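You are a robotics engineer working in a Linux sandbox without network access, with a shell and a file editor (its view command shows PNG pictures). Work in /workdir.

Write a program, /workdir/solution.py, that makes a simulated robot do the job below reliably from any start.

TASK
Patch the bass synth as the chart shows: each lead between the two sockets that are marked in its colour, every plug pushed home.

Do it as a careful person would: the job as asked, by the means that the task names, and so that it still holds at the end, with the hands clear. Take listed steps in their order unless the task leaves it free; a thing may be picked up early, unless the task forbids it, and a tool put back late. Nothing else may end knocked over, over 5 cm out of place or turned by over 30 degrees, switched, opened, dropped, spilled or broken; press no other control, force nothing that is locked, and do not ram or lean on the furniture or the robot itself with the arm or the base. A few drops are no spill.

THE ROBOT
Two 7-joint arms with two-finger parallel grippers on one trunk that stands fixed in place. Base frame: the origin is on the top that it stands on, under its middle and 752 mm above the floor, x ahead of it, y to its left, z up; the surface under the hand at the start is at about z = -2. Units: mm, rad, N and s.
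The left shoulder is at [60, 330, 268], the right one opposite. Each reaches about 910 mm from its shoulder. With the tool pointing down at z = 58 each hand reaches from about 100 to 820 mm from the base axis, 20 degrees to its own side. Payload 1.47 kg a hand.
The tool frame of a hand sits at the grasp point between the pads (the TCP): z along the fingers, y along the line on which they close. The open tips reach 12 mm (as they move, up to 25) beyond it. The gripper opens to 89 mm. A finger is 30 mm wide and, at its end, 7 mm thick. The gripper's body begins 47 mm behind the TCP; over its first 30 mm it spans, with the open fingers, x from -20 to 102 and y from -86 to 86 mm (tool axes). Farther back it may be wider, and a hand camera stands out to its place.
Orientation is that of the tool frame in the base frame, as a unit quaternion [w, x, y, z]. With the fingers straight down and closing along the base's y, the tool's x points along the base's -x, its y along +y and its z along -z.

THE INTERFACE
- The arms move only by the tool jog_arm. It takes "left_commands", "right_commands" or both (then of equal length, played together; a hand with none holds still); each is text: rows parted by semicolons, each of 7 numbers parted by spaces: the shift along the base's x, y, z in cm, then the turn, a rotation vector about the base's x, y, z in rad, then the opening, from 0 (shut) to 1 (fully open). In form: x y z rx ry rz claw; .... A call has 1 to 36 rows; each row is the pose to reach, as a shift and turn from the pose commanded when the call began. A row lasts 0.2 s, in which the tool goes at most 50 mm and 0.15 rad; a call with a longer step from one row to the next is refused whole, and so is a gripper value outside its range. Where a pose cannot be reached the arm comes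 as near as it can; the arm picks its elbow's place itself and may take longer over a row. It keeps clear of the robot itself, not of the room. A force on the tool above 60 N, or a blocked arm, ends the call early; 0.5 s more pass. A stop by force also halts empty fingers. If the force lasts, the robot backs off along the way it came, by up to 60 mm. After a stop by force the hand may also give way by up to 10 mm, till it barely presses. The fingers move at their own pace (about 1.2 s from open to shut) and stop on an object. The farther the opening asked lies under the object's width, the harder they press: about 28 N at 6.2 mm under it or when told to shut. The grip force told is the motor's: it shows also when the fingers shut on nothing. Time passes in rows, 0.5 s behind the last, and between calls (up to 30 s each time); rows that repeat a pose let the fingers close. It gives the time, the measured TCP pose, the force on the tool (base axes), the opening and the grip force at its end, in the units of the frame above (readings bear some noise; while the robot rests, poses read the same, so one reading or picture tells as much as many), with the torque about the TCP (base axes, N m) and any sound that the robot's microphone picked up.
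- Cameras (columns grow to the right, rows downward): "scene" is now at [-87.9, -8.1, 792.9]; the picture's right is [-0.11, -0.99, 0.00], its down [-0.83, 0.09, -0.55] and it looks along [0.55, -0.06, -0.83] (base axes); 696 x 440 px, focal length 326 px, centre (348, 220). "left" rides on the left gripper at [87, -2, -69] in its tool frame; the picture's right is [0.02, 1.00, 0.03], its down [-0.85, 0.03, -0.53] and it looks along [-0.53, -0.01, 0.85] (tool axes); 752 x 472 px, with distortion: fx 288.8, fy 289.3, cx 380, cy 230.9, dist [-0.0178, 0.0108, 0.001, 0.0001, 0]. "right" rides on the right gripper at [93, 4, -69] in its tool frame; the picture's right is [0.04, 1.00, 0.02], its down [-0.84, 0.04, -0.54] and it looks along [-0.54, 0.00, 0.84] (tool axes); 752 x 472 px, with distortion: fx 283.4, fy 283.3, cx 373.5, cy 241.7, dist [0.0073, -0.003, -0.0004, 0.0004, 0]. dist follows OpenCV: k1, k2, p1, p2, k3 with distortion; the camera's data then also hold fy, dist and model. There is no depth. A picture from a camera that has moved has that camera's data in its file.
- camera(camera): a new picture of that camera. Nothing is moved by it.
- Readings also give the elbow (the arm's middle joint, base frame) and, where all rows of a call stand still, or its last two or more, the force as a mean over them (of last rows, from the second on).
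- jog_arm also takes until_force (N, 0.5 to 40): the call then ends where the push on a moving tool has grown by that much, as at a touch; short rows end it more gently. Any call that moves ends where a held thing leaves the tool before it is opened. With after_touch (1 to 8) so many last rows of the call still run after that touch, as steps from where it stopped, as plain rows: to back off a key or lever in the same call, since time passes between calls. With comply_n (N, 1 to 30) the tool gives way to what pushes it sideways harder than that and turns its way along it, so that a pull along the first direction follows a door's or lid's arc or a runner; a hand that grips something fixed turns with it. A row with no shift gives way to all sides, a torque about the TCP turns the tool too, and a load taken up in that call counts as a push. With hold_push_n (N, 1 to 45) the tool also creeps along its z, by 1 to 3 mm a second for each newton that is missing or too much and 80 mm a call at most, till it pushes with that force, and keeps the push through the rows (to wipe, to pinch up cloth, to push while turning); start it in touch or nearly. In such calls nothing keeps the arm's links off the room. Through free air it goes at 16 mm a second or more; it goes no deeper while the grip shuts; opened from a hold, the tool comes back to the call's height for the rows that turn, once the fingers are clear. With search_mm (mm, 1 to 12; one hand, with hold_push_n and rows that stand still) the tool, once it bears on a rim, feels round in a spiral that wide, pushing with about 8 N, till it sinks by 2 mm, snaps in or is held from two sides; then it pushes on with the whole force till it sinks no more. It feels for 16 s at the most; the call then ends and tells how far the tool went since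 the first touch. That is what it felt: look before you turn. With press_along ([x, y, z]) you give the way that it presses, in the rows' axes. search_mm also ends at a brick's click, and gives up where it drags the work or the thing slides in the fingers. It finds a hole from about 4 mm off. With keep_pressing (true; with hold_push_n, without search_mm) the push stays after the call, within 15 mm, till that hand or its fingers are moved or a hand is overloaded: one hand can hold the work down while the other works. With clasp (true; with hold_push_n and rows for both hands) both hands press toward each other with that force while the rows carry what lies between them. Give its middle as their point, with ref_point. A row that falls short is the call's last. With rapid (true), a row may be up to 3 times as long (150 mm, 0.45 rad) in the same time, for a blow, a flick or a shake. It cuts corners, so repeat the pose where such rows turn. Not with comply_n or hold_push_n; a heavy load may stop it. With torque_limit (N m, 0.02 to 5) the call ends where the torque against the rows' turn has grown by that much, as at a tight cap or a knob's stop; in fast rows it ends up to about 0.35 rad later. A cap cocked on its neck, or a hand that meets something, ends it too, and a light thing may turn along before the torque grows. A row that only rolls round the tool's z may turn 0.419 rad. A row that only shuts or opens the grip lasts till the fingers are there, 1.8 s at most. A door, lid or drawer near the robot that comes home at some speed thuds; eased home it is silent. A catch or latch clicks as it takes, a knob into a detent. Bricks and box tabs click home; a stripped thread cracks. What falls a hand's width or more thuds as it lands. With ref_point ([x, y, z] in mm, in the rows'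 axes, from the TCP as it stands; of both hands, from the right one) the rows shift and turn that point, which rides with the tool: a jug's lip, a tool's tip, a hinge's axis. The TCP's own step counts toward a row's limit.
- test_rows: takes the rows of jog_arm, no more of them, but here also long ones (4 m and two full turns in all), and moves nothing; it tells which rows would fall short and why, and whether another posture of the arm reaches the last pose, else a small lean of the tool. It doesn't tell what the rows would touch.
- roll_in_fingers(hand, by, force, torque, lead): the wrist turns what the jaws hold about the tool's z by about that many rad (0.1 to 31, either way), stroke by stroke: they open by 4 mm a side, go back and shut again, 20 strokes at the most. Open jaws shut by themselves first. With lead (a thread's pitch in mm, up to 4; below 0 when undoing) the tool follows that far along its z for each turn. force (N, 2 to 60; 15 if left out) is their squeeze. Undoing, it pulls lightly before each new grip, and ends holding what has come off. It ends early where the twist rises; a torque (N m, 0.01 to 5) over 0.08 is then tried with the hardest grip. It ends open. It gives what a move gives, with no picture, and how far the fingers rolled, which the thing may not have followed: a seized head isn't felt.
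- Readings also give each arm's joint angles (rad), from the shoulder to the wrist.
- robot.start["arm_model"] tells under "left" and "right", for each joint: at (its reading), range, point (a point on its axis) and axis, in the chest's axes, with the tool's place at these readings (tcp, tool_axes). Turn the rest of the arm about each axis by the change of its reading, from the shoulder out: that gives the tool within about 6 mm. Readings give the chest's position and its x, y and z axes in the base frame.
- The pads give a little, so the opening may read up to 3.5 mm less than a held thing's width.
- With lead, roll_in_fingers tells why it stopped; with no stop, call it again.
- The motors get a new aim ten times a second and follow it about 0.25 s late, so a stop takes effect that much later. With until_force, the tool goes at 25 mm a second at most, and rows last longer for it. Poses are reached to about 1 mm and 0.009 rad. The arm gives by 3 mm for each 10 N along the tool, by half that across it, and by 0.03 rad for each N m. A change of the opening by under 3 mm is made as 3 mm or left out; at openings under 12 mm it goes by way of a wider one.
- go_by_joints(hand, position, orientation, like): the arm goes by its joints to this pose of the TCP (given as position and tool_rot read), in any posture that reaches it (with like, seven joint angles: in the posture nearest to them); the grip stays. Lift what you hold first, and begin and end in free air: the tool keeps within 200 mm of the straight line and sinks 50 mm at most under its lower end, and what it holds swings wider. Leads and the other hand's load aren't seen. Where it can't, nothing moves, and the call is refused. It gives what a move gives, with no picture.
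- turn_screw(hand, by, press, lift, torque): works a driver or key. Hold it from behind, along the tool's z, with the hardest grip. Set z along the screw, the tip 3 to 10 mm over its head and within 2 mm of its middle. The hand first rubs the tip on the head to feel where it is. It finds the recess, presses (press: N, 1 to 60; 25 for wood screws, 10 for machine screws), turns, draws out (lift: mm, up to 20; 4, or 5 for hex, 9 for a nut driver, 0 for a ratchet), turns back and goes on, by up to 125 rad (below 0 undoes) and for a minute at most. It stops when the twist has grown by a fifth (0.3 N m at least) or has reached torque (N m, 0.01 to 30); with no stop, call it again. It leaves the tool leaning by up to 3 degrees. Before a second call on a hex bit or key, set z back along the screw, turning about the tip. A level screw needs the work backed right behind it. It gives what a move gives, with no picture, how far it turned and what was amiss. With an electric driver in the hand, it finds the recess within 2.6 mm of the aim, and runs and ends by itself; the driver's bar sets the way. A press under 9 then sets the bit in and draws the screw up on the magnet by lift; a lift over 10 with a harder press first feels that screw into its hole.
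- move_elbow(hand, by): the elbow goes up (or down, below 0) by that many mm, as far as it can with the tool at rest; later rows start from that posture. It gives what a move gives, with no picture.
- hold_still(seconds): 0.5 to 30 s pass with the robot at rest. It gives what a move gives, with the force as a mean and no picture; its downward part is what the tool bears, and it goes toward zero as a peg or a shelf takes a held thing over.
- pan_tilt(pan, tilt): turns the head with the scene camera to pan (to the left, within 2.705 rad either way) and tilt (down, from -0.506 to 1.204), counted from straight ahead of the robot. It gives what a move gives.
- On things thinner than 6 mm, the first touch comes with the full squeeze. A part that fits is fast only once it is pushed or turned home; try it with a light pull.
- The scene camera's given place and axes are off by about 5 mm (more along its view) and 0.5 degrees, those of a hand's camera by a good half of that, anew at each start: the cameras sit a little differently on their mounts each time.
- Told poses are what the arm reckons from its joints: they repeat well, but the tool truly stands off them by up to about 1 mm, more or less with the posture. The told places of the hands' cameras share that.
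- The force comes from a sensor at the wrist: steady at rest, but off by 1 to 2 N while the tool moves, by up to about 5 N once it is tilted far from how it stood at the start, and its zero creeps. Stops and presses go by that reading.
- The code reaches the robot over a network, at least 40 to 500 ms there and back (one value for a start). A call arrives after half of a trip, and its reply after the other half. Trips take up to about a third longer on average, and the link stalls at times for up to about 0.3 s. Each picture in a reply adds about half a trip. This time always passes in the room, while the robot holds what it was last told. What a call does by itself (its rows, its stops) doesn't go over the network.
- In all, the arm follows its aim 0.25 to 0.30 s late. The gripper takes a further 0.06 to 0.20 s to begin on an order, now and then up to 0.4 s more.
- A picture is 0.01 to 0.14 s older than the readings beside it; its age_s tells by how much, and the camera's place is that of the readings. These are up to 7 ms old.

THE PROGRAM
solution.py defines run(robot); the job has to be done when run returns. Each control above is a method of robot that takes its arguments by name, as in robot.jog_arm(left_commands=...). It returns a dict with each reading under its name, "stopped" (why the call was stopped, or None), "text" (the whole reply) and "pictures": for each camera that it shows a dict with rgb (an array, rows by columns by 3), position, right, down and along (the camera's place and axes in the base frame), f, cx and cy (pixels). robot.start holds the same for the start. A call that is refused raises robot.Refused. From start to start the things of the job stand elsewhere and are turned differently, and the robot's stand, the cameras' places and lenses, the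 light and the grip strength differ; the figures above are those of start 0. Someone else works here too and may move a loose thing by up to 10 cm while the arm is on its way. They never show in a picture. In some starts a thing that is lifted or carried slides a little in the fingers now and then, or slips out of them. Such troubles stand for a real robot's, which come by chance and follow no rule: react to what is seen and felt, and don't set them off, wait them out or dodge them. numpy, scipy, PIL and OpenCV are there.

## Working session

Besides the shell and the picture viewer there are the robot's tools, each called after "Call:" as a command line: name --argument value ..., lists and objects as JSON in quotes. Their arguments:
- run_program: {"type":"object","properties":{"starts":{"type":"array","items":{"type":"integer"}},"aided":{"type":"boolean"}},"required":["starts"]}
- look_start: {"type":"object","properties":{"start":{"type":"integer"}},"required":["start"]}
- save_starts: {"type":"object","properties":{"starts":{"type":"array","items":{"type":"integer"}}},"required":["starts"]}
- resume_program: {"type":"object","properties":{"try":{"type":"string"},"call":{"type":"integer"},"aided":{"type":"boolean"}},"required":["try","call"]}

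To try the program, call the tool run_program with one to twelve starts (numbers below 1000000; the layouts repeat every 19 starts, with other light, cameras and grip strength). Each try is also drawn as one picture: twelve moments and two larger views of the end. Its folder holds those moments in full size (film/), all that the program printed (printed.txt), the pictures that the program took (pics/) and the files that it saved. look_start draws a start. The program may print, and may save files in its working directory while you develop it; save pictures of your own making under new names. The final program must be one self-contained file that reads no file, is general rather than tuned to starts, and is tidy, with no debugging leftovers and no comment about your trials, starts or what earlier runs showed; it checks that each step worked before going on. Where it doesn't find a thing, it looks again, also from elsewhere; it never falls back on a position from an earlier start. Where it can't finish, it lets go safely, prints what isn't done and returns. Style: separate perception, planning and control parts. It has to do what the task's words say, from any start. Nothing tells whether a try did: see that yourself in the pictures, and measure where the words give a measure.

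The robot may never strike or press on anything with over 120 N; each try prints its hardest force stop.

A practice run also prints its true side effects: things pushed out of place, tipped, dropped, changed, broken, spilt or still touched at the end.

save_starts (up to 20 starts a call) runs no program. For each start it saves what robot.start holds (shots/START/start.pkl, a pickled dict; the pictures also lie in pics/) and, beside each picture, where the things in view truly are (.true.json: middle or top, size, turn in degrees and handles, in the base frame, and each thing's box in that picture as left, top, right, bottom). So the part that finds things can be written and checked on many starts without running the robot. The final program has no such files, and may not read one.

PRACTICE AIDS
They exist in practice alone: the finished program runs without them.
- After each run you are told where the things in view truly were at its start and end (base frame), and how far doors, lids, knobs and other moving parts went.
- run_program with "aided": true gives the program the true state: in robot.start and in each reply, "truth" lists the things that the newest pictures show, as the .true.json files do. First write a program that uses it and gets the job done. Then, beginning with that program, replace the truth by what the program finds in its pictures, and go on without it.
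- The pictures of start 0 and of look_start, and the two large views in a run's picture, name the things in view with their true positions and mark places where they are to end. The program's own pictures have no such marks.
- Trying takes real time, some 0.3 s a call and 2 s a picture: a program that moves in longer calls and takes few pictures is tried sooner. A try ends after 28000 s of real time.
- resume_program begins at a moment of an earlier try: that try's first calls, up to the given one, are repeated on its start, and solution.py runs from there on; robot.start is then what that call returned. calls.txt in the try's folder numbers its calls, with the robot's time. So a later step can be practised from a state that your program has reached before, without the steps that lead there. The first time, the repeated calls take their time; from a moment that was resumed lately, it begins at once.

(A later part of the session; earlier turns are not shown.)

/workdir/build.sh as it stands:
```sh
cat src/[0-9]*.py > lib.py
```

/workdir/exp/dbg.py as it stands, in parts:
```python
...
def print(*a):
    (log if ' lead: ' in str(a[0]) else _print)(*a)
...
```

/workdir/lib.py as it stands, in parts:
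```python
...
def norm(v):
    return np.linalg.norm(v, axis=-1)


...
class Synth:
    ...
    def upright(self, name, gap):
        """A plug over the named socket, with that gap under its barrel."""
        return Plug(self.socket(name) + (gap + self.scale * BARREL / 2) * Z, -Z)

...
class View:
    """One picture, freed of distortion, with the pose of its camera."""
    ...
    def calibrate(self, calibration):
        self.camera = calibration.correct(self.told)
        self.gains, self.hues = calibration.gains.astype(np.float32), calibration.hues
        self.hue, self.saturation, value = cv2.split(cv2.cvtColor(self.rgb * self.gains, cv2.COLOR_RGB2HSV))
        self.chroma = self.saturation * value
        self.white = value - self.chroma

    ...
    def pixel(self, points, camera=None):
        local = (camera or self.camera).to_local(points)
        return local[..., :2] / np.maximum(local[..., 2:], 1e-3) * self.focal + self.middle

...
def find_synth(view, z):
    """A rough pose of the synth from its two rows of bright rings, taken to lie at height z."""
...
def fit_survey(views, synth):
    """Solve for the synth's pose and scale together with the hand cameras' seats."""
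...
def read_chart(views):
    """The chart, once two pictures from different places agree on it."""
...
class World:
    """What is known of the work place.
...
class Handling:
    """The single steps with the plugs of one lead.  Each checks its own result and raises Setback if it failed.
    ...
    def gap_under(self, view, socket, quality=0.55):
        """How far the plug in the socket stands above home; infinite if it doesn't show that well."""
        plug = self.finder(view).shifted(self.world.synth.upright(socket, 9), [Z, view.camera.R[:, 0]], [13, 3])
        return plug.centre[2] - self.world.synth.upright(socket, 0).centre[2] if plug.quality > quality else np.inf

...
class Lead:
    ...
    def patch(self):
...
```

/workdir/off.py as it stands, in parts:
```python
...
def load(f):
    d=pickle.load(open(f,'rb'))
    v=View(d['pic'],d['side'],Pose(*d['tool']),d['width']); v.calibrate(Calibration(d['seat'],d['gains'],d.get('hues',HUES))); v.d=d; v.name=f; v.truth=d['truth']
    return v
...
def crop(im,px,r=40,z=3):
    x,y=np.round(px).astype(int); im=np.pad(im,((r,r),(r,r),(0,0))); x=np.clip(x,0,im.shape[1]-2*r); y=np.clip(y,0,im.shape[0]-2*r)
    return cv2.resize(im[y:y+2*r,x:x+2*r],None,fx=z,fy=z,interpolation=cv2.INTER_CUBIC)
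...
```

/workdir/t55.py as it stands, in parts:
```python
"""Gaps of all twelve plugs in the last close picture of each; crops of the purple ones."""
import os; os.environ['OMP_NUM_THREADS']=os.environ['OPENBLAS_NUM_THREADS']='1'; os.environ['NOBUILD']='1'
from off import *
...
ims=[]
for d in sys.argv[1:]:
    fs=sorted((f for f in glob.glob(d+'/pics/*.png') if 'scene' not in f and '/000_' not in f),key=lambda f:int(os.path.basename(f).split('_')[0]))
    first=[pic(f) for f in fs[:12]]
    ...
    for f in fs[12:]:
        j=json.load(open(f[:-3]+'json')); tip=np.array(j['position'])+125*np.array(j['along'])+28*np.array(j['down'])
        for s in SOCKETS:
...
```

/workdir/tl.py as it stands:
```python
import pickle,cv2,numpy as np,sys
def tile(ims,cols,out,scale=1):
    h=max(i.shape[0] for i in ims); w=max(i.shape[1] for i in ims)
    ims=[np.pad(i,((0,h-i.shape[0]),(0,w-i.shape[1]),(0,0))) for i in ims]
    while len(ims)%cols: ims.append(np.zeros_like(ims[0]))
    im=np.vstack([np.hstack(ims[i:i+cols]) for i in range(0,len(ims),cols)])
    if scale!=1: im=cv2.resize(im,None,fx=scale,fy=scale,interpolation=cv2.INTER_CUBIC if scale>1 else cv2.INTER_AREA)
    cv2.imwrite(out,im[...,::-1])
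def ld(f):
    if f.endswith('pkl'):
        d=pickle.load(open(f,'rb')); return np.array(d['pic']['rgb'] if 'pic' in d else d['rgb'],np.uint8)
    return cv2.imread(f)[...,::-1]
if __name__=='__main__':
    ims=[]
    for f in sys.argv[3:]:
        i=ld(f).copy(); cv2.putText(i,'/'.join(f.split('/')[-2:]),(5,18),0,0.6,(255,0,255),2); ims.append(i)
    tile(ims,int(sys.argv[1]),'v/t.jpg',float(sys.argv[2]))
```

```bash
cd /workdir && cat > t57.py <<'EOF'
import os; os.environ['OMP_NUM_THREADS']=os.environ['OPENBLAS_NUM_THREADS']='1'; os.environ['NOBUILD']='1'
from off import *
def pic(f):
    j=json.load(open(f[:-3]+'json')); j['rgb']=cv2.imread(f)[...,::-1]
    return View(j,f.split('_')[-1][:-4])
d='runs/043_start6004'; c='yellow'
fs=sorted((f for f in glob.glob(d+'/pics/*.png') if 'scene' not in f and '/000_' not in f),key=lambda f:int(os.path.basename(f).split('_')[0]))
first=[pic(f) for f in fs[:12]]
synth,cal=fit_survey(first[2:],next(filter(None,(find_synth(v,62) for v in first[2:]))))
for v in first: v.calibrate(cal[v.side])
chart=read_chart(first[:3]); w=World(synth.origin[2]-62*synth.scale,synth,chart)
s=chart.patch[c][0]; P=synth.upright(s,0).centre; cand=[]
for f in fs:
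    n=int(os.path.basename(f).split('_')[0])
    if n<=131: continue
    j=json.load(open(f[:-3]+'json')); r=P-np.array(j['position'])
    if r@np.array(j['along'])<30: continue
    v=pic(f); v.calibrate(cal[v.side]); u=v.pixel(P)
    if 45<u[0]<707 and 45<u[1]<427: cand.append((norm(r),n,f,v,u))
pick=sorted(sorted(cand,key=lambda t:t[0])[:5]+cand[-3:],key=lambda t:t[1]); ims=[]
for dist,n,f,v,u in pick:
    print(f,round(dist),round(Handling(w,None,c).gap_under(v,s,.6),1))
    im=crop(v.rgb,u,55,3).copy(); cv2.putText(im,os.path.basename(f),(3,16),0,.55,(255,255,0),2); ims.append(im)
cv2.imwrite('v/t3.jpg',(255*(np.vstack([np.hstack(ims[:4]),np.hstack(ims[4:8])])[...,::-1]/255)**.7).astype(np.uint8))
EOF
python3 t57.py; python3 t55.py runs/042_*
```

```text
runs/043_start6004/pics/181_right.png 154 1.4
runs/043_start6004/pics/196_right.png 150 1.3
runs/043_start6004/pics/257_right.png 136 1.3
runs/043_start6004/pics/269_right.png 132 1.3
runs/043_start6004/pics/769_left.png 186 inf
runs/043_start6004/pics/825_left.png 418 inf
runs/043_start6004/pics/827_left.png 405 -2.4
runs/043_start6004/pics/833_right.png 376 3.3
6005 r0.7 r0.4 p1.1 p0.3 g0.9 g-0.1 o0.7 o0.2 b0.2 b-0.2 y0.9 y-0.0
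6007 r0.6 r0.2 p0.8 p0.1 g0.6 g0.2 o0.6 o-0.0 b0.6 b-0.4 y0.7 y-0.1
6009 r0.5 r-0.4 p0.6 p-0.4 g0.9 g-0.6 o0.9 o-0.6 b0.5 b-0.7 y0.2 y-0.5
6011 r0.8 r0.7 p0.9 p0.4 g0.5 g0.6 o0.5 o0.7 b0.3 b0.3 y0.8 y0.4
6012 r1.2 r1.0 p0.9 p0.9 g0.9 g1.2 o0.6 o0.8 b0.5 binf y0.9 y0.9
6013 r0.2 r0.5 p0.6 p0.7 g0.0 g0.6 o0.2 o0.7 b-0.3 b0.2 y0.4 y0.7
6015 r0.3 r0.7 p0.5 p0.6 g0.4 g0.2 o0.3 o0.5 b0.2 binf y0.5 y0.7
6016 r0.9 r0.5 p0.9 p0.5 g1.2 g0.6 o0.5 o0.6 b0.6 b0.7 y0.7 y0.5
6018 r0.7 r1.0(3) p1.0 p0.8 g0.6 g0.9 o0.7 o0.9(3) b0.7 b0.8 y0.7 y1.2
6019 r0.8 r0.4 p0.8 p0.4 g0.8 g0.1 o0.9 o0.2 b0.8 b0.3 y0.8 y0.4
```

View /workdir/v/t3.jpg

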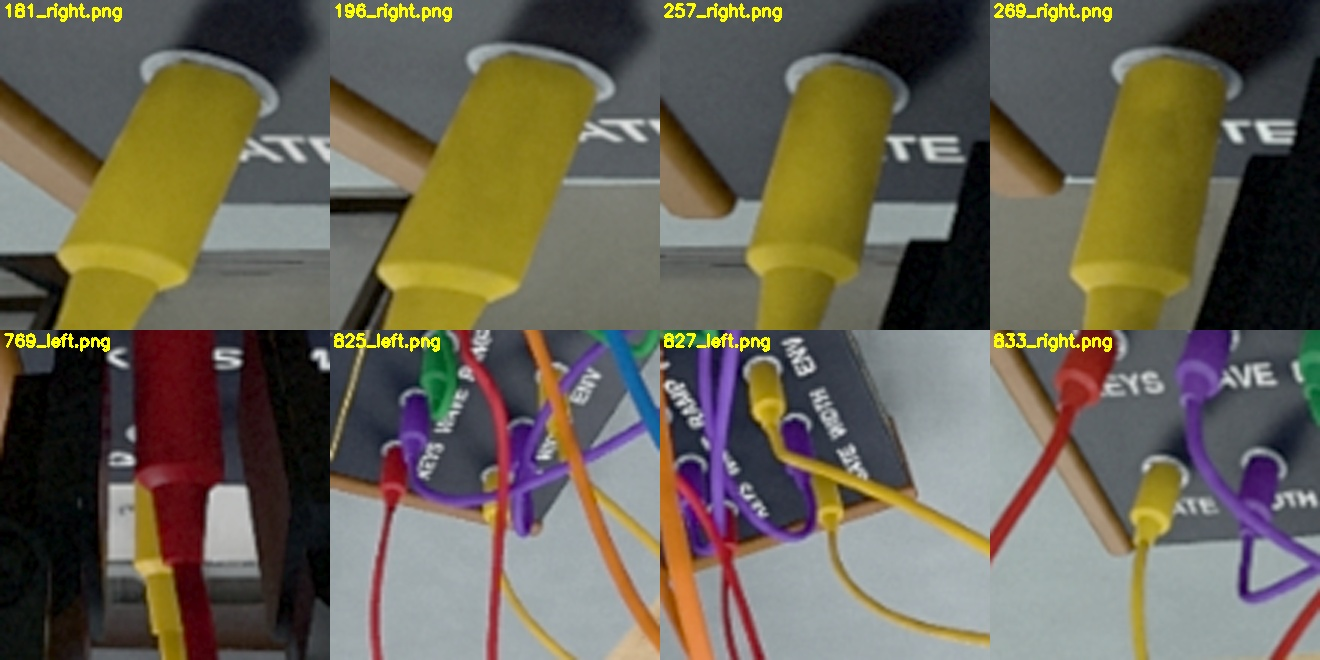

